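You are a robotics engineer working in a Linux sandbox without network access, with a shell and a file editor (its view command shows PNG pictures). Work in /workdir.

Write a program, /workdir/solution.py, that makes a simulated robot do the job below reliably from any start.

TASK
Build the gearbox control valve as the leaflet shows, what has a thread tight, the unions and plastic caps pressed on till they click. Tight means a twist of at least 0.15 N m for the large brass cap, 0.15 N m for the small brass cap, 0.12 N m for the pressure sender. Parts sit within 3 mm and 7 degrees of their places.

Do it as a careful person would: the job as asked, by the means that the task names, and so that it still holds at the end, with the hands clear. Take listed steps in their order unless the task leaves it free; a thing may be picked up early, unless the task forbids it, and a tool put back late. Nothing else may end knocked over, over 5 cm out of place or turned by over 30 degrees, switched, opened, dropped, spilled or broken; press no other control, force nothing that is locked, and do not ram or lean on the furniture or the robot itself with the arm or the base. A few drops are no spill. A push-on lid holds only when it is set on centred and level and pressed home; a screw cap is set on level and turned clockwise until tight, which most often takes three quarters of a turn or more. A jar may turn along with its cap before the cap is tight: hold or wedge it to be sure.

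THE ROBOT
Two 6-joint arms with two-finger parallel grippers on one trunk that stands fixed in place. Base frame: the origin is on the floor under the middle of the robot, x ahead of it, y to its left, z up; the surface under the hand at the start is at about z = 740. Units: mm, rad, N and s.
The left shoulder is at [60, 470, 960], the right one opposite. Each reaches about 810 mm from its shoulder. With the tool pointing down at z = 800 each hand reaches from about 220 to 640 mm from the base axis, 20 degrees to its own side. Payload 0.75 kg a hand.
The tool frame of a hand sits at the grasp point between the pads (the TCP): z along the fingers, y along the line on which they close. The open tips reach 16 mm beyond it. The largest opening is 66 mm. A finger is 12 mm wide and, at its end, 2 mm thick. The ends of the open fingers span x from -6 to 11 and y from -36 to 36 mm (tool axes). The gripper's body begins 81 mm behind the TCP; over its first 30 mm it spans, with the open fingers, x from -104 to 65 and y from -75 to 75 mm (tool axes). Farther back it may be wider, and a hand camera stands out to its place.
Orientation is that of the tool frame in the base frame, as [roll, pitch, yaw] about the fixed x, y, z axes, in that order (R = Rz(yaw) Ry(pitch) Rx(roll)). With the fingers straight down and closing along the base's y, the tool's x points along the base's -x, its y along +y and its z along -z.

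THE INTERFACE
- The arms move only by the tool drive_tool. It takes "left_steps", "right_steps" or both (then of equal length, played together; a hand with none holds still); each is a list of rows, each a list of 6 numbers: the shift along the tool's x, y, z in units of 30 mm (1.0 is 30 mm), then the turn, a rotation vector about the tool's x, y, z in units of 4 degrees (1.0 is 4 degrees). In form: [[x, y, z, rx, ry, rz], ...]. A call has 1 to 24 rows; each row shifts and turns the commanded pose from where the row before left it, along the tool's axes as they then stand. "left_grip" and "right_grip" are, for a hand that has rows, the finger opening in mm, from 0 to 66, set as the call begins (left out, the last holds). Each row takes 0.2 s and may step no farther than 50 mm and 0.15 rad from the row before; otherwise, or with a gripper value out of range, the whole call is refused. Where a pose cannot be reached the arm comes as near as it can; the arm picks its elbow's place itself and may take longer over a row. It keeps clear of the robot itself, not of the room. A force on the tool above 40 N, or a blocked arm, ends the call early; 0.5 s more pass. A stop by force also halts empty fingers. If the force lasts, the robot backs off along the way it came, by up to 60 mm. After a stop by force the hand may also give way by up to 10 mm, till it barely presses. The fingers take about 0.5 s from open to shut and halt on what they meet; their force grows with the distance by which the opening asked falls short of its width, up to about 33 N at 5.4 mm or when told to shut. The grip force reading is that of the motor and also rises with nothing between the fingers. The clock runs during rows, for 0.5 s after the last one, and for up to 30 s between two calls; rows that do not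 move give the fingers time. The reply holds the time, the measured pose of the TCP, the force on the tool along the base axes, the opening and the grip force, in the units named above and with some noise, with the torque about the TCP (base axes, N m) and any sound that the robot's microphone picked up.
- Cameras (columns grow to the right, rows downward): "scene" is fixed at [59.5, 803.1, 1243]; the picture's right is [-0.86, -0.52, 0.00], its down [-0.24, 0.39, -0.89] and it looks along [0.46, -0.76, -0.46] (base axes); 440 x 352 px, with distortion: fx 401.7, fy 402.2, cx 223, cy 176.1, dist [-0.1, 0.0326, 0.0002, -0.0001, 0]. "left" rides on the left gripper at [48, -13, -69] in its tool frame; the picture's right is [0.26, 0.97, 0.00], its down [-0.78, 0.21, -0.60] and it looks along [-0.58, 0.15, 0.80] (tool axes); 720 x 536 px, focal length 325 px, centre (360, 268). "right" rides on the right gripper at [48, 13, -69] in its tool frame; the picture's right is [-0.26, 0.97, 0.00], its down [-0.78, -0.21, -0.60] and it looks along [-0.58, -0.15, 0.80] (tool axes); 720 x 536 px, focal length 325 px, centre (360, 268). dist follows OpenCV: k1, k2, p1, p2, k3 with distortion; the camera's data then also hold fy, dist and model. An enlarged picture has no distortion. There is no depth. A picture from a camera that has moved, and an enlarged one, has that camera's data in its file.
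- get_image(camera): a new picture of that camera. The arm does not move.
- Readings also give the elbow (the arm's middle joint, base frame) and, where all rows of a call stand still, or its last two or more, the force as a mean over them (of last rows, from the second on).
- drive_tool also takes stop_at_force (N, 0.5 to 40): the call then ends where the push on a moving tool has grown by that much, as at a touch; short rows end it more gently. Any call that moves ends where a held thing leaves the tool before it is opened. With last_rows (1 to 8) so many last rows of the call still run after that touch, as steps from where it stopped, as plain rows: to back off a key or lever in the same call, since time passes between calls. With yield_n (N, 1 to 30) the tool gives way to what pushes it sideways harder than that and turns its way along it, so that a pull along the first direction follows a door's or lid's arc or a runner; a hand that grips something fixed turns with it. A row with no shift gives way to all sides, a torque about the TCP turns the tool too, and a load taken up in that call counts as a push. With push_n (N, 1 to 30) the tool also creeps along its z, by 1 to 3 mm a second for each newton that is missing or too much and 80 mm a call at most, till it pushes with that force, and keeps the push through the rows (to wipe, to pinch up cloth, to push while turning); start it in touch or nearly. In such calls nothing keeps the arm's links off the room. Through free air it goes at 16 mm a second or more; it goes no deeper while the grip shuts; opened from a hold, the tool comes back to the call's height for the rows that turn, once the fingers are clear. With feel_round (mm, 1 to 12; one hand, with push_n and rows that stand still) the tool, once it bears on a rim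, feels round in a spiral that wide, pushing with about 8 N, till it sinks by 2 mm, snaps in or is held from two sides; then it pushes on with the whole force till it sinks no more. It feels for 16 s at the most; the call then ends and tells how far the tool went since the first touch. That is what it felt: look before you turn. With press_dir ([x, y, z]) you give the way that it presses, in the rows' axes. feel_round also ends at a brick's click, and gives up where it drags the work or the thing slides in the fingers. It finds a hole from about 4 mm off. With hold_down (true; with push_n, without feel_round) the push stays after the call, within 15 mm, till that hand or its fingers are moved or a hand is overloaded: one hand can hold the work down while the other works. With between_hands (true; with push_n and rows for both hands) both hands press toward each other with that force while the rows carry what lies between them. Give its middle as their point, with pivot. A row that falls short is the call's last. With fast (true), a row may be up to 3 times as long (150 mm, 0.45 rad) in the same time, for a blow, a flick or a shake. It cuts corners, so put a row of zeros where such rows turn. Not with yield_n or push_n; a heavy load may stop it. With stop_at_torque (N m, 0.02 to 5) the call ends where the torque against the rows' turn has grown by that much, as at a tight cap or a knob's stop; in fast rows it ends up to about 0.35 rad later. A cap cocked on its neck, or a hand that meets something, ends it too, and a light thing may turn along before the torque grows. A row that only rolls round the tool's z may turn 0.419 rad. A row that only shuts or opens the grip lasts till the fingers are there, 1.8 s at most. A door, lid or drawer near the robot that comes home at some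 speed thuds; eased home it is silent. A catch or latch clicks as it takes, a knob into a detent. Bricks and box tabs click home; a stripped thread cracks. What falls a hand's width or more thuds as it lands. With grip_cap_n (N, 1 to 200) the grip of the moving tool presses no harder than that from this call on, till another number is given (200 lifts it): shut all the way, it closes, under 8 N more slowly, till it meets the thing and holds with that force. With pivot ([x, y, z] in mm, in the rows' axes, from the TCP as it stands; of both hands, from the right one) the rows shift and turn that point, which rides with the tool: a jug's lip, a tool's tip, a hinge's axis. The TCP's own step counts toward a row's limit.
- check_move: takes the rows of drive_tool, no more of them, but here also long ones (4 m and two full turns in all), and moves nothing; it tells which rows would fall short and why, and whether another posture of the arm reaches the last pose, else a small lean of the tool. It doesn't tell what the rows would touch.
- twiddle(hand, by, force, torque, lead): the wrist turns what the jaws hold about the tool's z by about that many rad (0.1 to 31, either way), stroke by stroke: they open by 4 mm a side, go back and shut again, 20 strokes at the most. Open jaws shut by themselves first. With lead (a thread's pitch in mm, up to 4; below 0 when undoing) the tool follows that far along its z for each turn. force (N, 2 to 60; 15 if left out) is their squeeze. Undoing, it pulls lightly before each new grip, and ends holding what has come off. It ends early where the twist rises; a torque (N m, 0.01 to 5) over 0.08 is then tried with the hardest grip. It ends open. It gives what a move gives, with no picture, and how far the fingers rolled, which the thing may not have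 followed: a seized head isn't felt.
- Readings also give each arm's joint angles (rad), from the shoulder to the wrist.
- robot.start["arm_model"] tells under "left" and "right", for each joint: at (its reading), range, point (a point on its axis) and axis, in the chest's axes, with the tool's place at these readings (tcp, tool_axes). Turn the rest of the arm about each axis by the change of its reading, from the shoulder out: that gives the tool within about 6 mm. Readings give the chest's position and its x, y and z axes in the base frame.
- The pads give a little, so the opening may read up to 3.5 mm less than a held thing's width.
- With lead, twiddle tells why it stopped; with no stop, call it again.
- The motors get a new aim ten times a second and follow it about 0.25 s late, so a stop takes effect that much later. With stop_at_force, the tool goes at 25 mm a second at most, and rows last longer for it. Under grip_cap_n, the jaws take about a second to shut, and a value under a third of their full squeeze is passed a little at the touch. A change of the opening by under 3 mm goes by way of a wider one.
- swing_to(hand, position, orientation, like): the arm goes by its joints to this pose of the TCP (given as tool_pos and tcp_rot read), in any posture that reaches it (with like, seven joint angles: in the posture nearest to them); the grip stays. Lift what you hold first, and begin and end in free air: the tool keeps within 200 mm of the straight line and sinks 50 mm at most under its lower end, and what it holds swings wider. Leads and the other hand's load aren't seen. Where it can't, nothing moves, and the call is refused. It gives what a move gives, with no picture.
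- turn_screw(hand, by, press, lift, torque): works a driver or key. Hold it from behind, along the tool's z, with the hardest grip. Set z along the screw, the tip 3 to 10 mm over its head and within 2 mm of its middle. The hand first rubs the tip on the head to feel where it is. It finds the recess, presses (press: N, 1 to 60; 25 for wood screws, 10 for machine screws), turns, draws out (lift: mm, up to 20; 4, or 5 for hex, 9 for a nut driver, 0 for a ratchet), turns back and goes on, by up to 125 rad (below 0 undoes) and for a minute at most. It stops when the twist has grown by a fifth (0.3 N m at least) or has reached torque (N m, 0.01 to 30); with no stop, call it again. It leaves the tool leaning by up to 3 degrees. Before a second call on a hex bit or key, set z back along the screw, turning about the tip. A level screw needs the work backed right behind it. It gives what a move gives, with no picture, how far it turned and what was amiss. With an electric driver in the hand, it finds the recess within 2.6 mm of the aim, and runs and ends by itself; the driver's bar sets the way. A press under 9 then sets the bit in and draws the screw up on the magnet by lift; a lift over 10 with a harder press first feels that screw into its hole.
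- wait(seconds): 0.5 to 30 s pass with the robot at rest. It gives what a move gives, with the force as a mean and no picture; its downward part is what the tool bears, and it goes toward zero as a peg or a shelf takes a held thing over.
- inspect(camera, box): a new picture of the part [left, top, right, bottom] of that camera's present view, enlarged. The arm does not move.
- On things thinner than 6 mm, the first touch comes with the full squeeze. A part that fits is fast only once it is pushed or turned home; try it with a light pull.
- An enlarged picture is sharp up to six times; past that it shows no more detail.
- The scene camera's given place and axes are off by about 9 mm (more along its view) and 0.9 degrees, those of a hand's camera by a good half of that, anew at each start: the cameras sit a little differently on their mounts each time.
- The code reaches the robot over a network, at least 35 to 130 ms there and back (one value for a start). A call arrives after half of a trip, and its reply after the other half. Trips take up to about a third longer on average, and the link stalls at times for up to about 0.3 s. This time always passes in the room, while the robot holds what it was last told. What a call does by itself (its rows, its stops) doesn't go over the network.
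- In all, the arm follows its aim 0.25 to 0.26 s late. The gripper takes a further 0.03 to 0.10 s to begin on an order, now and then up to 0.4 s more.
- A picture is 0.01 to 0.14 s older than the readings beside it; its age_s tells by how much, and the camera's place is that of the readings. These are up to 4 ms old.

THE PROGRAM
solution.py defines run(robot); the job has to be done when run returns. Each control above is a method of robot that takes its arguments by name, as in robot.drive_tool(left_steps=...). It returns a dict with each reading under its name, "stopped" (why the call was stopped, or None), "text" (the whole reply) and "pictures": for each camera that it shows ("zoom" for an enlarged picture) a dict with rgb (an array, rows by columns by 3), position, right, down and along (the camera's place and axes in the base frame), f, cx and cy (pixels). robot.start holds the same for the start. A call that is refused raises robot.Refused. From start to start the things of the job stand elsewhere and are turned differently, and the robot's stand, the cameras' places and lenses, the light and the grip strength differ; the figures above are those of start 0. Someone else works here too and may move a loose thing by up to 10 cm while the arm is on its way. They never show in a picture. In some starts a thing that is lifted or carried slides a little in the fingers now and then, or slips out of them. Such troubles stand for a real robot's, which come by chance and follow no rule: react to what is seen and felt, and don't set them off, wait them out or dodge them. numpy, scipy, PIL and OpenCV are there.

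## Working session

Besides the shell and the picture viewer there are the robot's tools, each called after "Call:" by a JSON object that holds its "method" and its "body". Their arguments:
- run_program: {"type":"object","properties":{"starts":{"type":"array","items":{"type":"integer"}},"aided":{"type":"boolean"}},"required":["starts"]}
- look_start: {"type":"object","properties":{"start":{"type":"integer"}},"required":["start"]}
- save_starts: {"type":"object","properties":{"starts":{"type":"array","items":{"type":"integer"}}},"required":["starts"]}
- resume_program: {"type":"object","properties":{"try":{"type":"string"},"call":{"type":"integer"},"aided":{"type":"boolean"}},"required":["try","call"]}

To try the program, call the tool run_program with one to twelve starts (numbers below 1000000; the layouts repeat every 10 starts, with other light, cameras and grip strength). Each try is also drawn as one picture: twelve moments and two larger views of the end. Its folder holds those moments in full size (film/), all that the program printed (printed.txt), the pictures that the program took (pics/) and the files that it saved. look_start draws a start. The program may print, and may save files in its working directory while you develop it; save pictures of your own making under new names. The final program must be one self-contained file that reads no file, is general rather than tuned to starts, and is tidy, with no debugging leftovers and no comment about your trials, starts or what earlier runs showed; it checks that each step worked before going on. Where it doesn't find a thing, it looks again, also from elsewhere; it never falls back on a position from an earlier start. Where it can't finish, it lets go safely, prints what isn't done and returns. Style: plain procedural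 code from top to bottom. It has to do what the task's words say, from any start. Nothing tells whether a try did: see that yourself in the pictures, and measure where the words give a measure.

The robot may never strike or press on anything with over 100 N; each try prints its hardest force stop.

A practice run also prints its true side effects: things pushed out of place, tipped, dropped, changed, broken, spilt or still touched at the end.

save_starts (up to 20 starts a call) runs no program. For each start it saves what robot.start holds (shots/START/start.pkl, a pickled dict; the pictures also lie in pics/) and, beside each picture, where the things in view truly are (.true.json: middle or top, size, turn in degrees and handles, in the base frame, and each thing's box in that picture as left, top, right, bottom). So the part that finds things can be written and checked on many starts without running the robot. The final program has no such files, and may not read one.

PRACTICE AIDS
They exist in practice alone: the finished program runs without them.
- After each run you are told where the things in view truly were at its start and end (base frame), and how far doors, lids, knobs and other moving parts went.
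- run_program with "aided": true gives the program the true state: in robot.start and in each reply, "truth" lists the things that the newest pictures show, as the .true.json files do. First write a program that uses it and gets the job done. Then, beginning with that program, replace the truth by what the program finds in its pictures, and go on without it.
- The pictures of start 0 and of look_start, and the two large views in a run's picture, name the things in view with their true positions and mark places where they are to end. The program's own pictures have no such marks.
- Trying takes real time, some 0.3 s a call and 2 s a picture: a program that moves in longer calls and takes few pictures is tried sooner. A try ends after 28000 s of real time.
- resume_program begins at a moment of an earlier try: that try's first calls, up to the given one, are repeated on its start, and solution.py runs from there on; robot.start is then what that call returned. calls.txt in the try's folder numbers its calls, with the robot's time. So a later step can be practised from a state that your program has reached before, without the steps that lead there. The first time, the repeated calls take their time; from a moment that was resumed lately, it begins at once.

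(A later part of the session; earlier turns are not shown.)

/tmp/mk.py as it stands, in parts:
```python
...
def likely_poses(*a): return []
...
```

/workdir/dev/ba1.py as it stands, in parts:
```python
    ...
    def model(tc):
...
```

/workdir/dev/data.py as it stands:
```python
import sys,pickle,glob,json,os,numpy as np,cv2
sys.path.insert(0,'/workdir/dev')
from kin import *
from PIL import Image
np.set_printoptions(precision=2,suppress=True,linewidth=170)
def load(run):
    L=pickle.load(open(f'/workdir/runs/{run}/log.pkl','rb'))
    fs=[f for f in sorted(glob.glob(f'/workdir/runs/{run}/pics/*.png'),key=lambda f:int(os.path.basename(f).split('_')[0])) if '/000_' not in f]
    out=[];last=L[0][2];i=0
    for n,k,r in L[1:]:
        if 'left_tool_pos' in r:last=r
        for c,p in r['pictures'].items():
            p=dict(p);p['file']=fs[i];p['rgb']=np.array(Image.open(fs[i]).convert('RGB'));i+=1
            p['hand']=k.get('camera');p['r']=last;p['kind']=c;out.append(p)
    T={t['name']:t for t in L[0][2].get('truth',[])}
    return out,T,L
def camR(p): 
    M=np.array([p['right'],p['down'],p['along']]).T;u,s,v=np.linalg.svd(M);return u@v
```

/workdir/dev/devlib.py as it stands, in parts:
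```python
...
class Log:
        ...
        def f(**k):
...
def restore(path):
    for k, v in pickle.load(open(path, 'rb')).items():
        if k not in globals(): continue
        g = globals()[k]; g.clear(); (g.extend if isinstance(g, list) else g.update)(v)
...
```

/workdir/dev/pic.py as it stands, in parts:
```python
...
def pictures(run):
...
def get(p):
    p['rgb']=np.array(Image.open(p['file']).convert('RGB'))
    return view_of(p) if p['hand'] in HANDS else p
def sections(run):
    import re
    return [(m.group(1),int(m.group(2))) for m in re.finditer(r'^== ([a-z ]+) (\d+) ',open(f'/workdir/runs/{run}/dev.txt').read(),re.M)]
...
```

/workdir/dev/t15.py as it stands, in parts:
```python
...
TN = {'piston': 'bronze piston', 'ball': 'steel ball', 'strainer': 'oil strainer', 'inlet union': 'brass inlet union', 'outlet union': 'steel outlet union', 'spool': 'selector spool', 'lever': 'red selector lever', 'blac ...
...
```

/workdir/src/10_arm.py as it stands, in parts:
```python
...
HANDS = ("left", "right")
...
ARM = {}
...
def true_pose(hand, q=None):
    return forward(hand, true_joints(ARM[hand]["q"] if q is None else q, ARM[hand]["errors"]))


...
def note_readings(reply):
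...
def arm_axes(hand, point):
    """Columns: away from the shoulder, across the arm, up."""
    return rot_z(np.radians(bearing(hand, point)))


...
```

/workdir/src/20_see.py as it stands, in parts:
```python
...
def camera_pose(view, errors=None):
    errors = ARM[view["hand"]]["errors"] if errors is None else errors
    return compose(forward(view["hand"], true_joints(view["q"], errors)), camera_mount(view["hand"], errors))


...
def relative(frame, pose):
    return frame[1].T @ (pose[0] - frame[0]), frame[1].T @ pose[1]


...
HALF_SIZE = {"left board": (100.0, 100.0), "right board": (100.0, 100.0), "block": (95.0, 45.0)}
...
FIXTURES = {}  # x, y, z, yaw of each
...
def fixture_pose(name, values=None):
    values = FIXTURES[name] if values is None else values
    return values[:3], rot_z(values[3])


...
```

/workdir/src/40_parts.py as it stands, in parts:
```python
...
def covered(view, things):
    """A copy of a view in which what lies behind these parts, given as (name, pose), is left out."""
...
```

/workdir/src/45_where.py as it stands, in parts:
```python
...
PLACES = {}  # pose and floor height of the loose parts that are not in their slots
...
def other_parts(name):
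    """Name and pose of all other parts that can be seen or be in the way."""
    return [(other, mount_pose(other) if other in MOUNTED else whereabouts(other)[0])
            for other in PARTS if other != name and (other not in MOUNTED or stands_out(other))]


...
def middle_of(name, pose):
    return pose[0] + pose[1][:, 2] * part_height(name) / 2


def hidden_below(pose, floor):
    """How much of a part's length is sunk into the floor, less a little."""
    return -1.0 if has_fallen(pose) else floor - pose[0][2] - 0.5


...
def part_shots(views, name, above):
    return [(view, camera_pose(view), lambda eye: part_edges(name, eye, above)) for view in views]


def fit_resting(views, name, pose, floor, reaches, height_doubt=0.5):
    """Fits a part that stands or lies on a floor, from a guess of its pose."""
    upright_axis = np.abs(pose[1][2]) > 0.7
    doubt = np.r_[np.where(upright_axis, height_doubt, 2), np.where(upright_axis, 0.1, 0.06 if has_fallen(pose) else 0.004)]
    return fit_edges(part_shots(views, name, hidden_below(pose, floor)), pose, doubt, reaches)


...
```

```bash
cd /workdir && cat src/20_see.py
```

```text
# ---------------------------------------------------------------- fitting edge models to pictures
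# An edge model is (points, tangents, polarity). Polarity +1 means that the picture is brighter to the
# right of the tangent, -1 darker, 0 either.

def camera_axes(picture):
    u, _, v = np.linalg.svd(np.array([picture["right"], picture["down"], picture["along"]]).T)
    return u @ v


def camera_mount(hand, errors=None):
    errors = ARM[hand]["errors"] if errors is None else errors
    p, R = ARM[hand]["mount"]
    return p + errors[15:18], rot(errors[12:15]) @ R


def camera_pose(view, errors=None):
    errors = ARM[view["hand"]]["errors"] if errors is None else errors
    return compose(forward(view["hand"], true_joints(view["q"], errors)), camera_mount(view["hand"], errors))


def compose(outer, inner):
    return outer[0] + outer[1] @ inner[0], outer[1] @ inner[1]


def relative(frame, pose):
    return frame[1].T @ (pose[0] - frame[0]), frame[1].T @ pose[1]


def make_view(hand, picture):
    rgb = picture["rgb"].astype(np.float32)
    return {"hand": hand, "q": ARM[hand]["q"], "width": ARM[hand]["width"], "f": picture["f"],
            "centre": np.array([picture["cx"], picture["cy"]]) - 0.5, "rgb": rgb, "smooth": cv2.GaussianBlur(rgb, (0, 0), 0.8)}


def look(robot, hand):
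    view = make_view(hand, robot.get_image(camera=hand)["pictures"][hand])
    view["hidden"] = finger_mask(view)
    return view


def project(view, pose, points):
    """Pixels and depths of a thing's points; pose is the thing's pose in the camera's frame."""
    seen = points @ pose[1].T + pose[0]
    depth = np.maximum(seen[:, 2], 1.0)
    return seen[:, :2] / depth[:, None] * view["f"] + view["centre"], depth


def segment(a, b, count, polarity=0):
    a, b = np.array(a, float), np.array(b, float)
    points = a + np.outer((np.arange(count) + 0.5) / count, b - a)
    return points, np.tile((b - a) / np.linalg.norm(b - a), (count, 1)), np.full(count, polarity)


def circle(centre, radius, count, polarity=0):
    a = np.arange(count) * 2 * np.pi / count
    return centre + radius * np.c_[np.cos(a), np.sin(a), 0 * a], np.c_[-np.sin(a), np.cos(a), 0 * a], np.full(count, polarity)


def joined(edges):
    return tuple(np.concatenate(column) for column in zip(*edges))


def some(edges, keep):
    return tuple(column[keep] for column in edges)


def in_picture(view, pixels):
    return ((pixels > 4) & (pixels < np.array(view["rgb"].shape[1::-1]) - 5)).all(-1)


def outline(view, pose, edges):
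    """The edges that fall in the free part of the picture, with their pixels and normals there."""
    pixels, depth = project(view, pose, edges[0])
    keep = (depth > 15) & in_picture(view, pixels)
    if "hidden" in view:
        keep[keep] = ~view["hidden"][pixels[keep, 1].astype(int), pixels[keep, 0].astype(int)]
    edges, pixels = some(edges, keep), pixels[keep]
    tangent = project(view, pose, edges[0] + 0.1 * edges[1])[0] - pixels
    tangent /= np.linalg.norm(tangent, axis=1)[:, None] + 1e-12
    return edges, pixels, np.c_[-tangent[:, 1], tangent[:, 0]]


def sample(image, pixels):
    pixels = pixels.astype(np.float32)
    return cv2.remap(image, pixels[..., 0], pixels[..., 1], cv2.INTER_LINEAR, borderMode=cv2.BORDER_REPLICATE)


def nearest_edges(view, pixels, normals, polarity, reach):
    """Distance along each normal to the best edge within reach, and that edge's strength."""
    steps = np.arange(-reach - 1, reach + 1.01, 0.5)
    line = pixels[:, None] + normals[:, None] * steps[None, :, None]
    aside = np.c_[-normals[:, 1], normals[:, 0]][:, None]
    profile = sum(sample(view["smooth"], line + aside * k) for k in (-1, 0, 1)) / 3
    slope, steps = profile[:, 2:] - profile[:, :-2], steps[1:-1]
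    strength = np.where(polarity[:, None] == 0, np.sqrt((slope**2).mean(2) + 3 * slope.var(2)), slope.mean(2) * polarity[:, None])
    middle = strength[:, 1:-1]
    peak = (middle >= strength[:, 2:]) & (middle > strength[:, :-2])
    merit = peak * np.sqrt(np.maximum(middle, 0)) * np.exp(-0.5 * (steps[1:-1] / (0.8 * reach))**2)
    best, row = merit.argmax(1) + 1, np.arange(len(pixels))
    a, b, c = strength[row, best - 1], strength[row, best], strength[row, best + 1]
    return steps[best] + np.clip(0.25 * (a - c) / np.minimum(a - 2 * b + c, -1e-6), -0.5, 0.5), b * (merit.max(1) > 0)


def nudged(pose, change):
    """A pose shifted and turned in its own axes."""
    return pose[0] + pose[1] @ change[:3], pose[1] @ rot(change[3:])


def difference(pose, other):
    p, R = relative(pose, other)
    return np.r_[p, rot_vector(R)]


def fit_edges(shots, pose, doubt, reaches, expected=None):
    """Fits a thing's pose. shots are (view, camera pose, edge model as a function of the camera's place in the
    thing's frame); doubt is how far the six pose values may lie from the expected ones, in the thing's axes.
    Returns the pose, the share and the number of edge points that agree, and their information matrix."""
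    expected = pose if expected is None else expected
    stiffness = np.diag(1 / np.array(doubt, float)**2)
    share, count, information = 0.0, 0, np.zeros((6, 6))
    for reach in reaches:
        matches, total = [], 0
        for view, camera, model in shots:
            edges, pixels, normals = outline(view, relative(camera, pose), model(relative(pose, camera)[0]))
            total += len(pixels)
            if len(pixels):
                distance, strength = nearest_edges(view, pixels, normals, edges[2], reach)
                good = strength > 2.0
                matches.append((view, camera, edges[0][good], (pixels + normals * distance[:, None])[good], normals[good]))
        if sum(len(match[2]) for match in matches) < 8:
            return pose, 0.0, 0, np.zeros((6, 6))
        for _ in range(4):
            misses, slopes = [], []
            for view, camera, points, found, normals in matches:
                p, R = relative(camera, pose)
                pixels, depth = project(view, (p, R), points)
                pull = np.c_[normals * view["f"], -((pixels - view["centre"]) * normals).sum(1)] / depth[:, None] @ R
                misses.append(((found - pixels) * normals).sum(1))
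                slopes.append(np.c_[pull, np.cross(points, pull)])
            miss, slope = np.concatenate(misses), np.vstack(slopes)
            weight = 1 / (1 + (miss / max(0.4, reach / 4))**2) / max(1.0, reach / 3)**2
            information = slope.T @ (slope * weight[:, None])
            pull = slope.T @ (miss * weight) + stiffness @ difference(pose, expected)
            pose = nudged(pose, np.linalg.solve(information + stiffness, pull))
        count = int((np.abs(miss) < 0.9).sum())
        share = count / total
    return pose, share, count, information


def slopes_of(view):
    """For each pixel, the squares and the product of the picture's slopes across and down, and whether it is free."""
    if "slopes" not in view:
        light = cv2.GaussianBlur(np.sqrt(view["rgb"] + 4), (0, 0), 1.3)
        across, down = cv2.Sobel(light, -1, 1, 0), cv2.Sobel(light, -1, 0, 1)
        view["slopes"] = np.dstack([(across**2).sum(2), (down**2).sum(2), (across * down).sum(2), 1 - view["hidden"]]).astype(np.float32)
    return view["slopes"]


def edge_scores(view, pose, edges, shifts):
    """How well the edges match the picture for each shift of the thing (in its own axes), from 0 to 1."""
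    pixels = project(view, pose, edges[0])[0]
    tangent = project(view, pose, edges[0] + 0.1 * edges[1])[0] - pixels
    u, v = (tangent / (np.linalg.norm(tangent, axis=1)[:, None] + 1e-12)).T
    pixels = project(view, pose, (edges[0] + shifts[:, None]).reshape(-1, 3))[0].reshape(len(shifts), -1, 2)
    xx, yy, xy, free = sample(slopes_of(view), np.clip(pixels, -9, 9999)).transpose(2, 0, 1)
    free = free * in_picture(view, pixels)
    crosswise, lengthwise = xx * v**2 + yy * u**2 - 2 * xy * u * v, xx * u**2 + yy * v**2 + 2 * xy * u * v
    match = np.maximum(crosswise - 4 * lengthwise, 0) / (crosswise + lengthwise + 1.5)
    return (match * free).sum(1) / (free.sum(1) + 0.15 * len(u))


def best_shifts(scores, shifts, apart, count):
    chosen = []
    for _ in range(count):
        chosen.append(shifts[scores.argmax()])
        scores = np.where(np.linalg.norm(shifts - chosen[-1], axis=1) < apart, -1, scores)
    return chosen


# ---------------------------------------------------------------- the fingers as the camera sees them

def finger_edges(width, eye):
    edges = []
    for side in (-1, 1):
        near, far, back, outer, outer_end = [
            (x, side * (width / 2 + y), z)
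            for x, y, z in ((8.55, -0.04, 16), (-1.6, -0.04, 16), (-18.96, 4.84, -32.85), (8.14, 1.91, 16), (15.05, 16.88, -17.85))]
        edges.append(segment(outer, outer_end, 25, -side))
        if width / 2 - side * eye[1] > 6:
            edges += [segment(far, back, 25, side), some(segment(near, far, 10, side), slice(1, -1))]
    return joined(edges)


def finger_mask(view):
    """The pixels that the fingers cover, and a little more."""
    mask = np.zeros(view["rgb"].shape[:2], np.uint8)
    tool = relative(camera_mount(view["hand"]), (np.zeros(3), np.eye(3)))
    tip = [(8.55, 0, 16), (-1.6, 0, 16), (8.14, 1.9, 16), (-30, 8, -64), (21, 30, -48), (20, 4, -40)]
    knuckle = [(20, 1, -40), (27, 3, -48), (27, 40, -48), (22, 60, -60), (25, 1, -66), (-30, 8, -64), (-30, 60, -64)]
    for side in (-1, 1):
        for corners in (tip, knuckle):
            points = np.array([(x, side * (view["width"] / 2 + y), z) for x, y, z in corners])
            pixels = np.clip(project(view, tool, points)[0], -20000, 20000)
            cv2.fillConvexPoly(mask, cv2.convexHull(pixels.astype(np.int32)), 1)
    margin = 2 * int(3 * view["f"] / 325) + 1
    return cv2.dilate(mask, np.ones((margin, margin), np.uint8)) > 0


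def fit_fingers(views):
    """The tool's pose in the camera's frame, from pictures of the fingers at different openings."""
    nominal = relative(ARM[views[0]["hand"]]["mount"], (np.zeros(3), np.eye(3)))
    shifts = np.mgrid[-16:17:2, -14:15:1, -16:17:2].reshape(3, -1).T
    score = np.zeros(len(shifts))
    for view in views:
        light = cv2.GaussianBlur(np.log(view["rgb"].mean(2) + 10), (0, 0), 2.5)
        gradient = np.dstack([cv2.Sobel(light, -1, 1, 0), cv2.Sobel(light, -1, 0, 1)])
        edges, _, normals = outline(view, nominal, finger_edges(view["width"], ARM[view["hand"]]["mount"][0]))
        pixels = project(view, nominal, (edges[0] + shifts[:, None]).reshape(-1, 3))[0].reshape(len(shifts), -1, 2)
        score += (sample(gradient, pixels) * normals * edges[2][:, None]).sum((1, 2))
    origin = (np.zeros(3), np.eye(3))
    shots = [(view, origin, lambda eye, width=view["width"]: finger_edges(width, eye)) for view in views]
    guess = nudged(nominal, np.r_[shifts[score.argmax()], 0, 0, 0])
    return fit_edges(shots, guess, [8, 8, 8, 0.01, 0.01, 0.01], (10, 6, 3, 2), nominal)


# ---------------------------------------------------------------- the block and the boards
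# Their frames lie on their top faces, with x along the block's front to its right end and y to the rear.

BLOCK_HEIGHT, BOARD_HEIGHT = 55.0, 18.0
PORTS = {  # x, y, height of the rim, radius of the bore
    "spool": (-70, -12, 0, 11.2), "in": (0, -25, 0, 8.75), "out": (52, -25, 0, 6.15), "sender": (76, 22, 0, 7.15),
    "large": (-26, 22, 8, 10.2), "small": (28, 23, 8, 7.2)}
HALF_SIZE = {"left board": (100.0, 100.0), "right board": (100.0, 100.0), "block": (95.0, 45.0)}
FIXTURE_HEIGHT = {"block": BLOCK_HEIGHT, "left board": BOARD_HEIGHT, "right board": BOARD_HEIGHT}
FIXTURES = {}  # x, y, z, yaw of each
SIGHTINGS = []


def fixture_pose(name, values=None):
    values = FIXTURES[name] if values is None else values
    return values[:3], rot_z(values[3])


def block_edges(eye):
    edges = [circle(np.array([x, y, z]), radius, 28, 1) for x, y, z, radius in PORTS.values()]
    edges += [segment((-50, -45, 0), (90, -45, 0), 30), segment((95, -40, 0), (95, 40, 0), 20),
              segment((90, 45, 0), (-90, 45, 0), 36), segment((-95, 40, 0), (-95, -20, 0), 16)]
    if eye[1] < -65:
        label = [(-23.9, -45, -31.5), (76, -45, -31.5), (76, -45, -11.85), (-23.9, -45, -11.85)]
        edges += [segment(label[k], label[(k + 1) % 4], 5 if k % 2 else 14, 1) for k in range(4)]
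    return joined(edges)


def board_edges(name, eye):
    x, y = HALF_SIZE[name]
    corners = [(-x, -y, 0), (x, -y, 0), (x, y, 0), (-x, y, 0)]
    return joined([some(segment(corners[k], corners[(k + 1) % 4], 50), slice(3, -3)) for k in range(4)])


def fixture_model(name):
    return block_edges if name == "block" else lambda eye: board_edges(name, eye)


def from_above(view, image, height, corner, size, cell):
    """A picture resampled on a level grid (rows along x), and where that is in plain view."""
    x, y = np.meshgrid(corner[0] + cell * np.arange(size[0]), corner[1] + cell * np.arange(size[1]), indexing="ij")
    world = relative(camera_pose(view), (np.zeros(3), np.eye(3)))
    pixels, depth = project(view, world, np.c_[x.ravel(), y.ravel(), np.full(x.size, height)])
    pixels = np.clip(pixels, -50, 2000).reshape(*x.shape, 2)
    seen = (depth.reshape(x.shape) > 20) & in_picture(view, pixels)
    return sample(image, pixels), seen & (sample(view["hidden"].astype(np.float32), pixels) < 0.5)


def tint(view):
    """Logarithms of red and blue against green, relative to the table's colour."""
    light = np.log(view["smooth"] + 4) - np.log(ARM[view["hand"]]["table colour"] + 4)
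    return light[..., 0] - light[..., 1], light[..., 2] - light[..., 1]


def fixture_guesses(view, name):
    """The likeliest places of a board (a wooden square) or of the block (six dark holes) in a picture."""
    cell, half = 2.0, 66
    corner, size = (250, -550 if name == "right board" else -200), (260, 420)
    height = TABLE_Z + FIXTURE_HEIGHT[name]
    red, blue = tint(view)
    if name == "block":
        light = np.log(view["rgb"].mean(2) + 4)
        top, seen = from_above(view, light, height, corner, size, cell)
        grey = from_above(view, ((red > 0.08) & (red < 0.45) & (blue > -0.1)).astype(np.float32), height, corner, size, cell)[0]
        pits = cv2.morphologyEx(cv2.GaussianBlur(top, (0, 0), 1.2), cv2.MORPH_BLACKHAT, np.ones((15, 15), np.uint8))
        evidence = cv2.dilate(np.minimum(cv2.GaussianBlur(pits, (0, 0), 1.5), 0.6) * seen, np.ones((3, 3), np.uint8))
        evidence *= cv2.blur(grey, (15, 15))
    else:
        wood, seen = from_above(view, ((red > 0.3) & (red < 0.85) & (blue < -0.1)).astype(np.float32), height, corner, size, cell)
        evidence = (2 * wood - 1) * seen
    x, y = np.mgrid[-half:half + 1, -half:half + 1] * cell
    guesses = []
    for yaw in np.radians(np.arange(-150, -29, 4) if name == "block" else np.arange(-134, -45, 4)):
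        along, across = np.cos(yaw) * x + np.sin(yaw) * y, np.cos(yaw) * y - np.sin(yaw) * x
        for scale in (0.92, 1.0, 1.08):
            if name == "block":
                shape = sum(np.hypot(along - scale * px, across - scale * py) < 3 for px, py, _, _ in PORTS.values())
                shape = shape / shape.sum() - 1.0 * (inside := (np.abs(along) < 90) & (np.abs(across) < 40)) / inside.sum()
            else:
                out = np.maximum(np.abs(along) - scale * HALF_SIZE[name][0], np.abs(across) - scale * HALF_SIZE[name][1])
                shape = 1.0 * (out < 0) - 2.0 * ((out > 0) & (out < 16))
            score = cv2.filter2D(evidence.astype(np.float32), -1, shape.astype(np.float32), borderType=cv2.BORDER_CONSTANT)
            if name != "block":
                side = corner[1] + cell * np.arange(size[1]) > 100
                score[:, side != (name == "left board")] = -1e9
            i, j = np.unravel_index(score.argmax(), score.shape)
            eye = camera_pose(view)[0]
            place = eye + (np.array([corner[0] + cell * i, corner[1] + cell * j, height]) - eye) / scale
            guesses.append((score[i, j], (place, rot_z(yaw))))
    return [pose for _, pose in sorted(guesses, key=lambda guess: -guess[0])[:8]]


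def fit_fixture(view, name, loose):
    """The pose of a board or the empty block in a picture, and how exact that is. None if it isn't found."""
    shots = [(view, camera_pose(view), fixture_model(name))]
    if loose:
        fits = [fit_edges(shots, guess, [20, 20, 20, 0.1, 0.1, 0.1], (14, 10, 6, 3, 2)) for guess in fixture_guesses(view, name)]
    else:
        fits = [fit_edges(shots, fixture_pose(name), [4, 4, 4, 0.03, 0.03, 0.03], reaches) for reaches in ((10, 6, 3, 2), (4, 2, 2))]
    pose, share, count, information = max(fits, key=lambda fit: fit[2])
    return (pose, information) if share >= 0.6 and count >= (110 if name == "block" else 80) else None


def note_fixture(name, pose):
    FIXTURES[name] = np.r_[pose[0][:2], TABLE_Z + FIXTURE_HEIGHT[name], np.radians(yaw_of(pose[1]))]


def sight_fixture(view, name, loose=False):
    """Fits the block or a board in a picture and keeps the result for the calibration. True if it was found."""
    found = fit_fixture(view, name, loose)
    if found is None:
        return False
    pose, information = found
    if name not in FIXTURES:
        note_fixture(name, pose)
    SIGHTINGS.append({"hand": view["hand"], "q": view["q"], "name": name, "pose": relative(camera_pose(view), pose),
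                      "weight": weight_of(information, [0.15, 0.15, 0.15, 0.002, 0.002, 0.001])})
    return True


def weight_of(information, floor):
    """The matrix that turns a pose difference into residuals, trusting no value to less than its floor."""
    covariance = np.linalg.inv(information + 1e-6 * np.eye(6)) + np.diag(np.square(floor))
    return np.linalg.cholesky(np.linalg.inv(covariance)).T


def calibrate():
    """Solves for the errors of both arms and the places of the fixtures from all sightings so far."""
    names = list(FIXTURES)
    usual = np.r_[np.zeros(6), 0, 0, 0.0003, 0.0045, 0.002, 0, np.zeros(6)]
    spread = np.r_[0.03, 0.02, 0.02, 0.06, 0.03, 0.06, 1e-5, 0.0003, 0.0006, 0.003, 0.003, 1e-5, [0.008] * 3, [8] * 3]

    def residuals(x):
        errors = dict(zip(HANDS, x[:36].reshape(2, 18)))
        places = dict(zip(names, x[36:].reshape(-1, 4)))
        out = [(errors[hand] - usual) / spread for hand in HANDS]
        out += [[(places[name][2] - TABLE_Z - FIXTURE_HEIGHT[name]) / 0.3] for name in names]
        for hand in HANDS:
            tool, weight = ARM[hand]["fingers"]
            out.append(weight @ difference(tool, relative(camera_mount(hand, errors[hand]), (np.zeros(3), np.eye(3)))))
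        for seen in SIGHTINGS:
            predicted = relative(camera_pose(seen, errors[seen["hand"]]), fixture_pose(seen["name"], places[seen["name"]]))
            miss = seen["weight"] @ difference(seen["pose"], predicted)
            out.append(miss / (1 + miss @ miss / 25)**0.25)
        return np.concatenate(out)

    x = np.concatenate([ARM[hand]["errors"] for hand in HANDS] + [FIXTURES[name] for name in names])
    x = least_squares(residuals, x, x_scale="jac", max_nfev=12).x
    for k, hand in enumerate(HANDS):
        ARM[hand]["errors"] = x[18 * k:18 * k + 18]
    FIXTURES.update(zip(names, x[36:].reshape(-1, 4)))
```

```bash
cd /workdir && cat dev/t14.py dev/t16.py dev/pic.py dev/off.py | head -150; ls runs | tail -40; ls dev
```

```text
from pic import *
import off,time,re
TN = {'piston': 'bronze piston', 'ball': 'steel ball', 'strainer': 'oil strainer', 'inlet union': 'brass inlet union', 'outlet union': 'steel outlet union', 'spool': 'selector spool', 'lever': 'red selector lever', 'black cap': 'black lever cap'}
for run,name in [(a.split(':')[0],a.split(':')[1]) for a in sys.argv[1:]]:
    P,L=pictures(run); a,b=span(run,name); ck_before(run,name)
    l=[p for p in P if a<p['call']<=b and p['kind'] in HANDS and p['r'][p['kind']+'_width']>63]
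    for p,q in zip(l[::2],l[1::2]):
        views=[get(p),get(q)]; t=q['truth'][TN.get(name,name)]; hand=p['kind']
        cam=camera_pose(views[1]); ray=true_pose(hand)[1]@[-0.33,0.09 if hand=='left' else -0.09,0.94]; centre=cam[0]+ray*(760-cam[0][2])/ray[2]
        t0=time.time(); print(run[-2:],p['call'],hand[0],centre[:2].round(),'truth',t['centre'],t['tilt'],end=' '); spot_part(views,name,centre); print('      t',round(time.time()-t0))  if p is l[0] else 0
from t15 import *
run,name,k=sys.argv[1],sys.argv[2],int(sys.argv[3]); restore(f'/workdir/runs/{run}/ck_pressure_sender.pkl')
pp=pairs(run,name)[k]; views=[get(p) for p in pp]; t=pp[0]['truth'][TN.get(name,name)]; print(t)
c=np.array(t['centre'],float); ims=[]
shifts=np.mgrid[-24:25:1.5,-24:25:1.5,0:1].reshape(3,-1).T
for v in views:
    G=[]
    for p,R in resting_poses(name):
        s=shift_scores(v,name,(c*[1,1,0]+740*UP+p,R),-1,shifts,3); G.append((s.max(),(c*[1,1,0]+740*UP+p+shifts[s.argmax()],R)))
    G.sort(key=lambda g:-g[0])
    for s,g in G[:4]:
        f=fit_resting(views,name,g,740,(5,3,2),1.5); print(round(s,2),middle_of(name,g).round(),round(np.degrees(np.arccos(g[1][2,2]))),round(np.degrees(np.arctan2(g[1][1,2],g[1][0,2]))),'fit',middle_of(name,f[0]).round(),round(f[1],2),f[2])
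    g=G[0][1]; f=fit_resting(views,name,g,740,(5,3,2),1.5)[0]
    for w in views: cam=camera_pose(w); ims.append(overlay(w,relative(cam,f),part_edges(name,relative(f,cam)[0]),k=4,crop=280))
grid(ims,4)
# helpers: pictures of a run with call index, and truth
import sys; sys.path.insert(0,'/workdir/dev')
from off import *
import os
def pictures(run):
    L=pickle.load(open(f'/workdir/runs/{run}/log.pkl','rb'))
    fs=[f for f in sorted(glob.glob(f'/workdir/runs/{run}/pics/*.png'),key=lambda f:int(os.path.basename(f).split('_')[0])) if '/000_' not in f]
    out=[];last=L[0][2];i=0;T={}
    for c,(n,k,r) in enumerate(L):
        for t in r.get('truth',[]): T[t['name']]=t
        if c==0: continue
        if 'left_tool_pos' in r:last=r
        for cam,p in r['pictures'].items():
            p=dict(p);p['file']=fs[i] if i<len(fs) else None;i+=1
            p.update(hand=k.get('camera'),r=last,kind=cam,call=c,truth=dict(T));out.append(p)
    return out,L
def get(p):
    p['rgb']=np.array(Image.open(p['file']).convert('RGB'))
    return view_of(p) if p['hand'] in HANDS else p
def sections(run):
    import re
    return [(m.group(1),int(m.group(2))) for m in re.finditer(r'^== ([a-z ]+) (\d+) ',open(f'/workdir/runs/{run}/dev.txt').read(),re.M)]
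def span(run,name):
    S=sections(run)+[('end',10**6)]; k=[i for i,s in enumerate(S) if s[0]==name]
    return S[k[0]][1],S[k[-1]+1][1]
def ck_before(run,name):
    names=['survey']+list(MOUNTS); restore(f'/workdir/runs/{run}/ck_{names[names.index(name)-1].replace(" ","_")}.pkl')
# offline harness: exec the sources
import glob,sys,pickle,numpy as np
from PIL import Image
exec(''.join(open(f).read() for f in sorted(glob.glob('/workdir/src/[1-8]*.py'))))
from data import load
np.set_printoptions(precision=2,suppress=True,linewidth=170)
def view_of(p,mask=True):
    note_readings(p['r']);v=make_view(p['hand'],p)
    if mask:v['hidden']=finger_mask(v)
    return v
def overlay(v,pose,edges,k=2,mask=False,crop=None,gamma=1):
    im=cv2.resize((255*(v['rgb']/255)**gamma).astype('u1'),None,fx=k,fy=k,interpolation=cv2.INTER_CUBIC)
    if mask:
        cs=cv2.findContours(cv2.resize(v['hidden'].astype('u1'),None,fx=k,fy=k),cv2.RETR_LIST,cv2.CHAIN_APPROX_NONE)[0];cv2.drawContours(im,cs,-1,(0,255,255),1)
    px=outline(v,pose,edges)[1]
    for u in px:cv2.circle(im,tuple(((u+.5)*k*16-8).astype(int).tolist()),16,(255,0,255),-1,cv2.LINE_AA,4)
    if crop:
        c=((px.min(0)+px.max(0))/2*k if len(px) else np.array([360,268])*k).astype(int)
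        im=cv2.copyMakeBorder(im,crop,crop,crop,crop,cv2.BORDER_CONSTANT)[c[1]+crop//2:c[1]+crop//2+crop,c[0]+crop//2:c[0]+crop//2+crop].copy()
    return im
def grid(ims,cols,f='/workdir/m.png',sc=1):
    ims=list(ims)+[0*ims[0]]*(-len(ims)%cols)
    im=np.vstack([np.hstack(ims[i:i+cols]) for i in range(0,len(ims),cols)])
    Image.fromarray(cv2.resize(im,None,fx=sc,fy=sc,interpolation=cv2.INTER_AREA)).save(f)
say=print
def trace(*a): pass
def dd(a, b):
    d = difference(a, b); return np.r_[d[:3], np.degrees(d[3:])]
def restore(path):
    for k, v in pickle.load(open(path, 'rb')).items():
        g = globals()[k]; g.clear(); (g.extend if isinstance(g, list) else g.update)(v)
021_start12
021_start13
021_start14
021_start15
021_start16
021_start17
021_start18
021_start19
022_start20
022_start21
022_start22
022_start23
022_start24
022_start25
022_start26
022_start27
022_start28
022_start29
023_start30
023_start31
023_start32
023_start33
023_start34
023_start35
023_start36
023_start37
023_start38
023_start39
024_start40
024_start41
024_start42
024_start43
024_start44
024_start45
024_start46
024_start47
024_start48
024_start49
024_start57
024_start58
an1.py
an10.py
an11.py
an12.py
an13.py
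an14.py
an15.py
an16.py
an17.py
an18.py
an19.py
an2.py
an20.py
an21.py
an22.py
an23.py
an24.py
an3.py
an4.py
an5.py
an6.py
an7.py
an8.py
an9.py
ba1.pkl
ba1.py
ba2.pkl
ba2.py
chk.py
data.py
devlib.py
ds.py
dsl.py
e1.py
e10.py
e11.py
e12.py
e13.py
e14.py
e15.py
e2.py
e3.py
e4.py
e5.py
e6.py
e7.py
e8.py
e9.py
edge.py
fing1.py
fing2.py
fk.py
inhand.pkl
kin.py
lib0.py
mock.py
off.py
pic.py
prof1.py
prof2.py
raw.py
reach.py
reach2.py
rect.py
sec.sh
shp.py
t1.py
t10.py
t11.py
t12.py
t13.py
t14.py
t15.py
t16.py
t2.py
t3.py
t4.py
t5.py
t6.py
t7.py
t8.py
t9.py
zoom.pkl
```

```bash
cd /workdir/dev && cat t15.py && grep -l "search" ../runs/02[1-4]*/dev.txt | while read f; do echo $f $(grep -c "  search" $f); done; python3 t15.py 024_start42 "outlet union" 2
```

```text
# show search picture pair number k of a part, with the true place marked
from pic import *
TN = {'piston': 'bronze piston', 'ball': 'steel ball', 'strainer': 'oil strainer', 'inlet union': 'brass inlet union', 'outlet union': 'steel outlet union', 'spool': 'selector spool', 'lever': 'red selector lever', 'black cap': 'black lever cap'}
def pairs(run,name):
    P,L=pictures(run); a,b=span(run,name)
    l=[p for p in P if a<p['call']<=b and p['kind'] in HANDS and p['r'][p['kind']+'_width']>63]
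    return list(zip(l[::2],l[1::2]))
if __name__=='__main__':
    run,name,ks=sys.argv[1],sys.argv[2],[int(k) for k in sys.argv[3:]]
    restore(f'/workdir/runs/{run}/ck_survey.pkl'); ims=[]
    for k in ks:
        for p in pairs(run,name)[k]:
            v=get(p); t=p['truth'][TN.get(name,name)]; cam=camera_pose(v)
            u=project(v,relative(cam,(np.zeros(3),np.eye(3))),np.array([t['centre']],float))[0][0]
            xx,yy,_,free=cv2.split(slopes_of(v)); busy=cv2.GaussianBlur(np.minimum(xx+yy,6)*free,(0,0),7)
            im=(255*(v['rgb']/255)**0.8).astype('u1').copy(); cv2.circle(im,tuple(u.astype(int).tolist()),45,(255,0,255),1); ims.append(im)
            print(p['call'],t['centre'],u.round(),busy[int(np.clip(u[1],0,535)),int(np.clip(u[0],0,719))])
    grid(ims,2,sc=0.8)
../runs/023_start30/dev.txt 1
../runs/023_start31/dev.txt 1
../runs/023_start32/dev.txt 1
../runs/023_start33/dev.txt 12
../runs/023_start35/dev.txt 18
../runs/023_start37/dev.txt 5
../runs/023_start38/dev.txt 5
../runs/024_start40/dev.txt 37
../runs/024_start41/dev.txt 14
../runs/024_start42/dev.txt 26
../runs/024_start43/dev.txt 10
../runs/024_start44/dev.txt 28
../runs/024_start45/dev.txt 11
../runs/024_start46/dev.txt 26
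../runs/024_start57/dev.txt 1
271 [328.0, 87.0, 750.0] [372. 176.] 4.8577595
273 [328.0, 87.0, 750.0] [357. 168.] 4.625279
```

View /workdir/m.png

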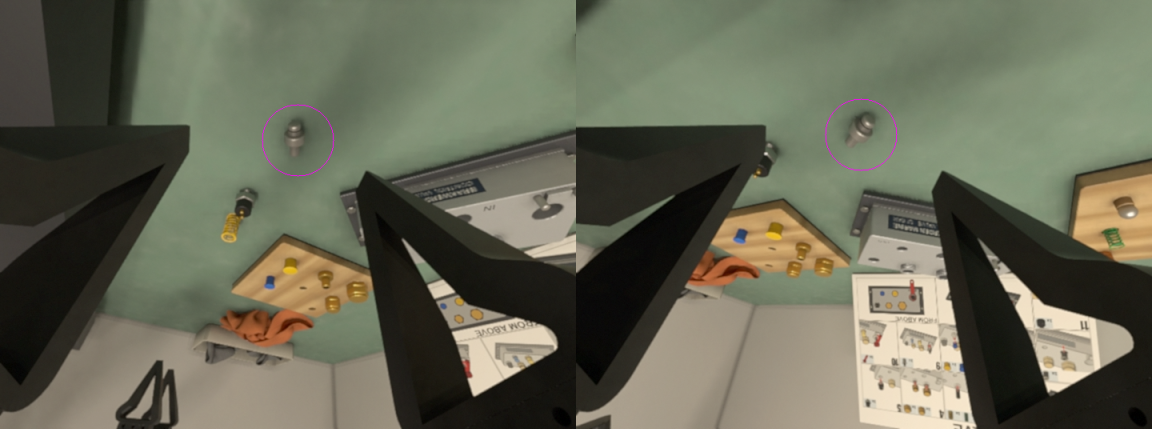

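```bash
cd /workdir/dev && cat > t17.py <<'E'
# collect search pairs with the part in range
from t15 import *
import copy
D=[]
for run in sorted(os.listdir('/workdir/runs')):
    if run[:3] not in('023','024') or not os.path.isdir('/workdir/runs/'+run): continue
    if '  search' not in open(f'/workdir/runs/{run}/dev.txt').read(): continue
    S=sections(run); P,L=pictures(run)
    for i,(name,a) in enumerate(S):
        b=S[i+1][1] if i+1<len(S) else 10**6
        ck=f'/workdir/runs/{run}/ck_{(S[i-1][0] if i else "survey").replace(" ","_")}.pkl'
        if not os.path.exists(ck): continue
        l=[p for p in P if a<p['call']<=b and p['kind'] in HANDS and p['r'][p['kind']+'_width']>63]
        for p,q in zip(l[::2],l[1::2]):
            restore(ck); note_readings(q['r']); hand=p['kind']; t=q['truth'][TN.get(name,name)]
            cam=camera_pose({'hand':hand,'q':ARM[hand]['q']}); ray=true_pose(hand)[1]@[-0.33,0.09 if hand=='left' else -0.09,0.94]; centre=cam[0]+ray*(760-cam[0][2])/ray[2]
            centre=centre+20*arm_axes(hand,centre)[:,0]
            d=np.abs(np.array(t['centre'])-centre)[:2].max()
            D.append(dict(run=run,name=name,ck=ck,p={k:v for k,v in p.items() if k!='truth'},q={k:v for k,v in q.items() if k!='truth'},centre=centre,truth=t,d=d))
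            if d<120: print(len(D)-1,run,name,p['call'],t['centre'],t['tilt'],round(d))
pickle.dump(D,open('searches.pkl','wb')); print(len(D))
E
python3 t17.py | cut -c1-120
```

```text
0 023_start30 large brass cap 215 [264.0, -23.0, 752.0] 0 81
1 023_start31 pressure sender 644 [324.0, -68.0, 758.0] 0 14
2 023_start32 piston 53 [563.0, 337.0, 769.0] 0 74
3 023_start33 large brass cap 220 [372.0, 72.0, 752.0] 180 114
6 023_start33 large brass cap 234 [372.0, 72.0, 752.0] 180 6
9 023_start33 large brass cap 259 [372.0, 72.0, 752.0] 180 90
15 023_start35 piston 53 [536.0, 366.0, 769.0] 0 62
16 023_start35 inlet union 635 [321.0, -51.0, 753.0] 90 58
17 023_start35 inlet union 663 [325.0, -53.0, 752.0] 90 7
18 023_start35 inlet union 688 [323.0, -120.0, 757.0] 0 15
19 023_start35 inlet union 712 [373.0, 30.0, 752.0] 111 57
21 023_start35 inlet union 720 [373.0, 30.0, 752.0] 111 115
22 023_start35 inlet union 725 [373.0, 30.0, 752.0] 111 45
23 023_start35 inlet union 734 [373.0, 30.0, 752.0] 111 24
31 023_start35 inlet union 784 [373.0, 30.0, 752.0] 111 44
32 023_start35 inlet union 810 [328.0, 178.0, 757.0] 0 12
33 023_start37 blue dust cap 1348 [513.0, 0.0, 814.0] 0 24
34 023_start37 blue dust cap 1716 [513.0, 0.0, 814.0] 0 23
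35 023_start37 blue dust cap 2085 [513.0, 0.0, 814.0] 0 24
36 023_start37 blue dust cap 2451 [513.0, 0.0, 814.0] 0 24
37 023_start37 blue dust cap 2813 [513.0, 0.0, 814.0] 0 23
38 023_start38 blue dust cap 1298 [548.0, 43.0, 814.0] 0 22
39 023_start38 blue dust cap 1726 [547.0, 43.0, 814.0] 0 23
40 023_start38 blue dust cap 2100 [547.0, 43.0, 814.0] 0 23
41 023_start38 blue dust cap 2480 [547.0, 43.0, 814.0] 0 23
42 023_start38 blue dust cap 2864 [547.0, 43.0, 814.0] 0 23
43 024_start40 piston 70 [547.0, 288.0, 769.0] 0 14
44 024_start40 large brass cap 120 [543.0, -117.0, 770.0] 0 20
45 024_start40 large brass cap 154 [281.0, 44.0, 752.0] 0 82
47 024_start40 large brass cap 163 [281.0, 44.0, 752.0] 0 84
48 024_start40 yellow dust cap 210 [443.0, -83.0, 767.0] 0 3
49 024_start40 yellow dust cap 239 [353.0, -58.0, 749.0] 180 24
50 024_start40 yellow dust cap 267 [319.0, 75.0, 750.0] 85 6
51 024_start40 yellow dust cap 294 [320.0, -77.0, 771.0] 0 9
52 024_start40 yellow dust cap 298 [320.0, -77.0, 771.0] 0 55
66 024_start40 yellow dust cap 367 [320.0, -77.0, 771.0] 0 56
77 024_start40 yellow dust cap 419 [320.0, -77.0, 771.0] 0 55
80 024_start41 ball 68 [450.0, 300.0, 772.0] 7 19
81 024_start41 small brass cap 114 [573.0, -160.0, 770.0] 0 16
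82 024_start41 inlet union 188 [522.0, -79.0, 770.0] 27 14
83 024_start41 inlet union 192 [522.0, -79.0, 770.0] 27 16
88 024_start41 inlet union 247 [354.0, -69.0, 752.0] 111 30
89 024_start41 inlet union 276 [324.0, -67.0, 752.0] 90 4
90 024_start41 inlet union 303 [324.0, 33.0, 757.0] 0 5
91 024_start41 spool 357 [609.0, 426.0, 772.0] 76 26
92 024_start41 spool 384 [319.0, 134.0, 755.0] 83 4
93 024_start41 spool 410 [324.0, -65.0, 770.0] 0 6
94 024_start42 yellow spring 73 [543.0, 371.0, 761.0] 0 14
95 024_start42 pressure sender 131 [527.0, -203.0, 776.0] 0 16
96 024_start42 outlet union 206 [497.0, -156.0, 765.0] 0 15
97 024_start42 outlet union 241 [398.0, 1.0, 750.0] 90 64
98 024_start42 outlet union 271 [328.0, 87.0, 750.0] 90 11
99 024_start42 outlet union 275 [328.0, 87.0, 750.0] 90 55
109 024_start42 outlet union 329 [328.0, 87.0, 750.0] 90 110
110 024_start42 outlet union 333 [328.0, 87.0, 750.0] 90 57
120 024_start43 lever 69 [523.0, 450.0, 764.0] 0 30
121 024_start43 blue dust cap 120 [437.0, -160.0, 767.0] 0 16
122 024_start43 spool 197 [614.0, 418.0, 774.0] 0 15
123 024_start43 large brass cap 253 [585.0, -94.0, 770.0] 180 74
124 024_start43 large brass cap 277 [332.0, -126.0, 756.0] 90 12
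125 024_start43 large brass cap 326 [332.0, -126.0, 756.0] 90 7
126 024_start43 large brass cap 376 [332.0, -126.0, 756.0] 90 7
127 024_start43 large brass cap 425 [332.0, -126.0, 756.0] 90 5
128 024_start43 ball 496 [453.0, 308.0, 765.0] 0 17
129 024_start43 strainer 546 [467.0, 399.0, 772.0] 0 13
130 024_start44 green spring 72 [505.0, 315.0, 765.0] 89 1
131 024_start44 green spring 100 [318.0, -75.0, 747.0] 90 10
132 024_start44 green spring 127 [314.0, -23.0, 757.0] 180 9
133 024_start44 black cap 177 [571.0, 378.0, 766.0] 0 14
134 024_start44 inlet union 228 [510.0, -103.0, 771.0] 90 28
135 024_start44 inlet union 257 [315.0, -83.0, 752.0] 90 13
136 024_start44 inlet union 285 [317.0, -71.0, 757.0] 0 4
137 024_start44 inlet union 289 [317.0, -71.0, 757.0] 0 55
150 024_start44 inlet union 355 [317.0, -71.0, 757.0] 0 56
158 024_start45 strainer 67 [434.0, 371.0, 772.0] 0 15
159 024_start45 spool 122 [591.0, 431.0, 772.0] 75 33
160 024_start45 spool 150 [323.0, 33.0, 755.0] 83 8
161 024_start45 spool 179 [321.0, -120.0, 770.0] 0 15
162 024_start45 pressure sender 230 [570.0, -209.0, 776.0] 0 15
163 024_start45 pressure sender 266 [350.0, -83.0, 751.0] 95 66
164 024_start45 pressure sender 303 [284.0, -80.0, 751.0] 90 40
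165 024_start45 pressure sender 355 [284.0, -80.0, 751.0] 90 26
166 024_start45 pressure sender 408 [284.0, -80.0, 751.0] 90 21
167 024_start45 yellow dust cap 480 [396.0, -77.0, 750.0] 84 18
168 024_start45 yellow dust cap 509 [326.0, 30.0, 749.0] 0 4
169 024_start46 black cap 67 [560.0, 374.0, 766.0] 0 18
170 024_start46 outlet union 118 [494.0, -161.0, 768.0] 90 19
171 024_start46 outlet union 143 [316.0, 82.0, 750.0] 90 4
172 024_start46 outlet union 147 [316.0, 82.0, 750.0] 90 54
173 024_start46 outlet union 172 [320.0, -71.0, 774.0] 0 8
174 024_start46 outlet union 176 [320.0, -71.0, 774.0] 0 51
189 024_start46 outlet union 251 [320.0, -71.0, 774.0] 0 52
195
```

```bash
cd /workdir/dev && cat > t18.py <<'E'
# ranks of the good guesses in the search
from t15 import *
import off,time
D=pickle.load(open('searches.pkl','rb'))
CASES=[98,99,110,97,171,172,170,16,17,19,22,23,31,50,82,88,89,91,92,124,130,131,134,135,159,160,163,164,167,0,1,6,18,45,49,80,128,132,168]
def case(i):
    d=D[i]; restore(d['ck']); off.PLACES.pop(d['name'],None)
    views=[get(dict(d['p'])),get(dict(d['q']))]
    return d,d['name'],[covered(v,other_parts(d['name'])) for v in views],np.array(d['truth']['centre'],float)
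def share(views,name,guess,floor):
    pose,_,count,_=fit_resting(views,name,guess,floor,(5,3,2),1.5)
    total=sum(len(model(relative(pose,camera)[0])[0]) for _,camera,model in part_shots(views,name,hidden_below(pose,floor)))
    return count/max(total,60)*(abs(middle_of(name,pose)[2]-middle_of(name,guess)[2])<3.5),pose
if __name__=='__main__':
  for i in CASES[int(sys.argv[1])::2]:
    d,name,views,c=case(i); t0=time.time(); out=[]
    for v in views:
        G=likely_poses(v,name,d['centre'],10**6)
        near=[k for k,(g,f) in enumerate(G) if np.linalg.norm(middle_of(name,g)[:2]-c[:2])<25]
        F=[(k,share(views,name,*G[k])) for k in near[:40]]
        best=max([f[1][0] for f in F],default=0)
        good=[(j,k) for j,(k,f) in enumerate(F) if f[0]>0.93*best]
        out.append((len(G),round(best,2),good[:2]))
    print(i,name,d['truth']['tilt'],out,round(time.time()-t0),flush=True)
E
(OMP_NUM_THREADS=1 python3 t18.py 0 > /tmp/a0.txt 2>&1 & OMP_NUM_THREADS=1 python3 t18.py 1 > /tmp/a1.txt 2>&1; wait); cat /tmp/a0.txt /tmp/a1.txt | cut -c1-170
```

```text
98 outlet union 90 [(1314, np.float64(0.69), [(6, 79)]), (1314, np.float64(0.69), [(2, 38)])] 25
110 outlet union 90 [(1898, np.float64(0.51), [(7, 147)]), (1679, np.float64(0.7), [(1, 127)])] 31
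171 outlet union 90 [(511, np.float64(0.53), [(3, 12)]), (438, np.float64(0.53), [(2, 9)])] 11
170 outlet union 90 [(2993, np.float64(0.75), [(1, 16)]), (2847, np.float64(0.76), [(0, 7)])] 47
17 inlet union 90 [(1095, np.float64(0.75), [(4, 25)]), (1241, np.float64(0.75), [(0, 0), (2, 2)])] 24
22 inlet union 111 [(1533, np.float64(0.69), [(14, 57)]), (1460, np.float64(0.7), [(0, 0)])] 30
31 inlet union 111 [(1606, np.float64(0.71), [(22, 125)]), (1460, np.float64(0.72), [(0, 0)])] 28
82 inlet union 27 [(2409, np.float64(0.52), [(10, 24), (13, 34)]), (2555, np.float64(0.51), [(0, 5), (6, 15)])] 41
89 inlet union 90 [(1387, np.float64(0.62), [(0, 0)]), (1168, np.float64(0.62), [(1, 1)])] 26
92 spool 83 [(686, np.float64(0.46), [(3, 9)]), (833, np.float64(0.78), [(1, 9), (3, 15)])] 22
130 green spring 89 [(850, np.float64(0.84), [(0, 0), (1, 1)]), (800, np.float64(0.83), [(0, 0), (1, 3)])] 12
134 inlet union 90 [(1971, np.float64(0.78), [(1, 8), (5, 35)]), (1971, np.float64(0.78), [(0, 7), (4, 17)])] 41
159 spool 75 [(1274, np.float64(0.84), [(1, 31)]), (1274, np.float64(0.84), [(3, 24), (4, 25)])] 34
163 pressure sender 95 [(644, np.float64(0.72), [(0, 0), (2, 10)]), (700, np.float64(0.73), [(0, 0)])] 22
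167 yellow dust cap 84 [(780, np.float64(0.83), [(0, 0), (1, 1)]), (754, np.float64(0.82), [(0, 0), (8, 16)])] 14
1 pressure sender 0 [(504, np.float64(0.72), [(0, 0), (1, 1)]), (504, np.float64(0.73), [(0, 0), (2, 2)])] 14
18 inlet union 0 [(1168, np.float64(0.82), [(0, 0)]), (1095, np.float64(0.82), [(0, 0)])] 25
49 yellow dust cap 180 [(572, np.float64(0.91), [(0, 0)]), (572, np.float64(0.91), [(0, 0)])] 11
128 ball 0 [(30, np.float64(0.78), [(0, 6)]), (29, np.float64(0.78), [(0, 5)])] 0
168 yellow dust cap 0 [(468, np.float64(0.85), [(0, 0)]), (416, np.float64(0.84), [(0, 0)])] 9
99 outlet union 90 [(1752, np.float64(0.38), [(0, 32), (7, 121)]), (1606, np.float64(0.66), [(0, 86)])] 28
97 outlet union 90 [(1460, np.float64(0.78), [(20, 52)]), (1460, np.float64(0.79), [(7, 21)])] 27
172 outlet union 90 [(803, np.float64(0.58), [(12, 85)]), (803, np.float64(0.43), [(0, 24), (1, 40)])] 18
16 inlet union 90 [(1679, np.float64(0.76), [(2, 66), (6, 76)]), (1533, np.float64(0.73), [(3, 97)])] 35
19 inlet union 111 [(2117, np.float64(0.68), [(0, 6)]), (2190, np.float64(0.68), [(0, 2)])] 38
23 inlet union 111 [(1752, np.float64(0.75), [(6, 42), (35, 137)]), (1752, np.float64(0.77), [(0, 1)])] 36
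50 yellow dust cap 85 [(442, np.float64(0.84), [(0, 0), (2, 2)]), (416, np.float64(0.85), [(0, 0), (1, 3)])] 8
88 inlet union 111 [(1606, np.float64(0.75), [(0, 2)]), (1387, np.float64(0.77), [(0, 0)])] 23
91 spool 76 [(1176, np.float64(0.85), [(0, 0), (4, 11)]), (1176, np.float64(0.86), [(0, 0), (1, 1)])] 28
124 large brass cap 90 [(608, np.float64(0.78), [(1, 1), (3, 3)]), (576, np.float64(0.77), [(1, 1), (3, 3)])] 24
131 green spring 90 [(225, np.float64(0.89), [(0, 2), (1, 4)]), (175, np.float64(0.89), [(0, 0), (1, 1)])] 5
135 inlet union 90 [(803, np.float64(0.62), [(0, 0), (31, 69)]), (803, np.float64(0.6), [(0, 0)])] 16
160 spool 83 [(833, np.float64(0.75), [(0, 1)]), (784, np.float64(0.76), [(0, 4)])] 19
164 pressure sender 90 [(644, np.float64(0.78), [(3, 7), (5, 10)]), (616, np.float64(0.78), [(0, 0), (1, 1)])] 18
0 large brass cap 0 [(704, np.float64(0.73), [(1, 1)]), (672, np.float64(0.73), [(0, 0), (1, 1)])] 26
6 large brass cap 180 [(672, np.float64(0.82), [(0, 0), (1, 1)]), (672, np.float64(0.81), [(0, 0), (3, 3)])] 23
45 large brass cap 0 [(736, np.float64(0.53), [(1, 1), (3, 3)]), (640, np.float64(0.53), [(1, 1), (3, 3)])] 22
80 ball 7 [(29, np.float64(0.62), [(0, 3)]), (29, np.float64(0.65), [(0, 1)])] 0
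132 green spring 180 [(200, np.float64(0.86), [(0, 0)]), (225, np.float64(0.86), [(0, 0)])] 4
```

```bash
cd /workdir/dev && cat > t19.py <<'E'
from t15 import *
import re,ast
for run in sorted(os.listdir('/workdir/runs')):
    if run[:3] not in('023','024') or not os.path.isdir('/workdir/runs/'+run): continue
    txt=open(f'/workdir/runs/{run}/dev.txt').read()
    if '  search' not in txt: continue
    restore(f'/workdir/runs/{run}/ck_survey.pkl')
    D=[d for d in pickle.load(open('searches.pkl','rb')) if d['run']==run]
    lines=[l for l in txt.split('\n') if l.startswith('  search')]
    if len(D)!=len(lines): print(run,len(D),len(lines)); continue
    for d,l in zip(D,lines):
        for m,tilt,s in eval(l[9:].replace('np.float64','')):
            m=np.array(m)
            if s>0.43 and np.linalg.norm(m-d['truth']['centre'])>15:
                rel={n:(m-fixture_pose(n)[0])@fixture_pose(n)[1] for n in FIXTURES}; n=min(rel,key=lambda n:np.max(np.abs(rel[n][:2])-HALF_SIZE[n]))
                print(run[-2:],d['name'],s,tilt,m,n,rel[n].round())
E
python3 t19.py | sort -k1,1 -k2,3 | cut -c1-130 | awk 'NR<70'
```

```text
Traceback (most recent call last):
  File "/workdir/dev/t19.py", line 12, in <module>
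    for m,tilt,s in eval(l[9:].replace('np.float64','')):
        ^^^^^^^^
ValueError: too many values to unpack (expected 3)
```

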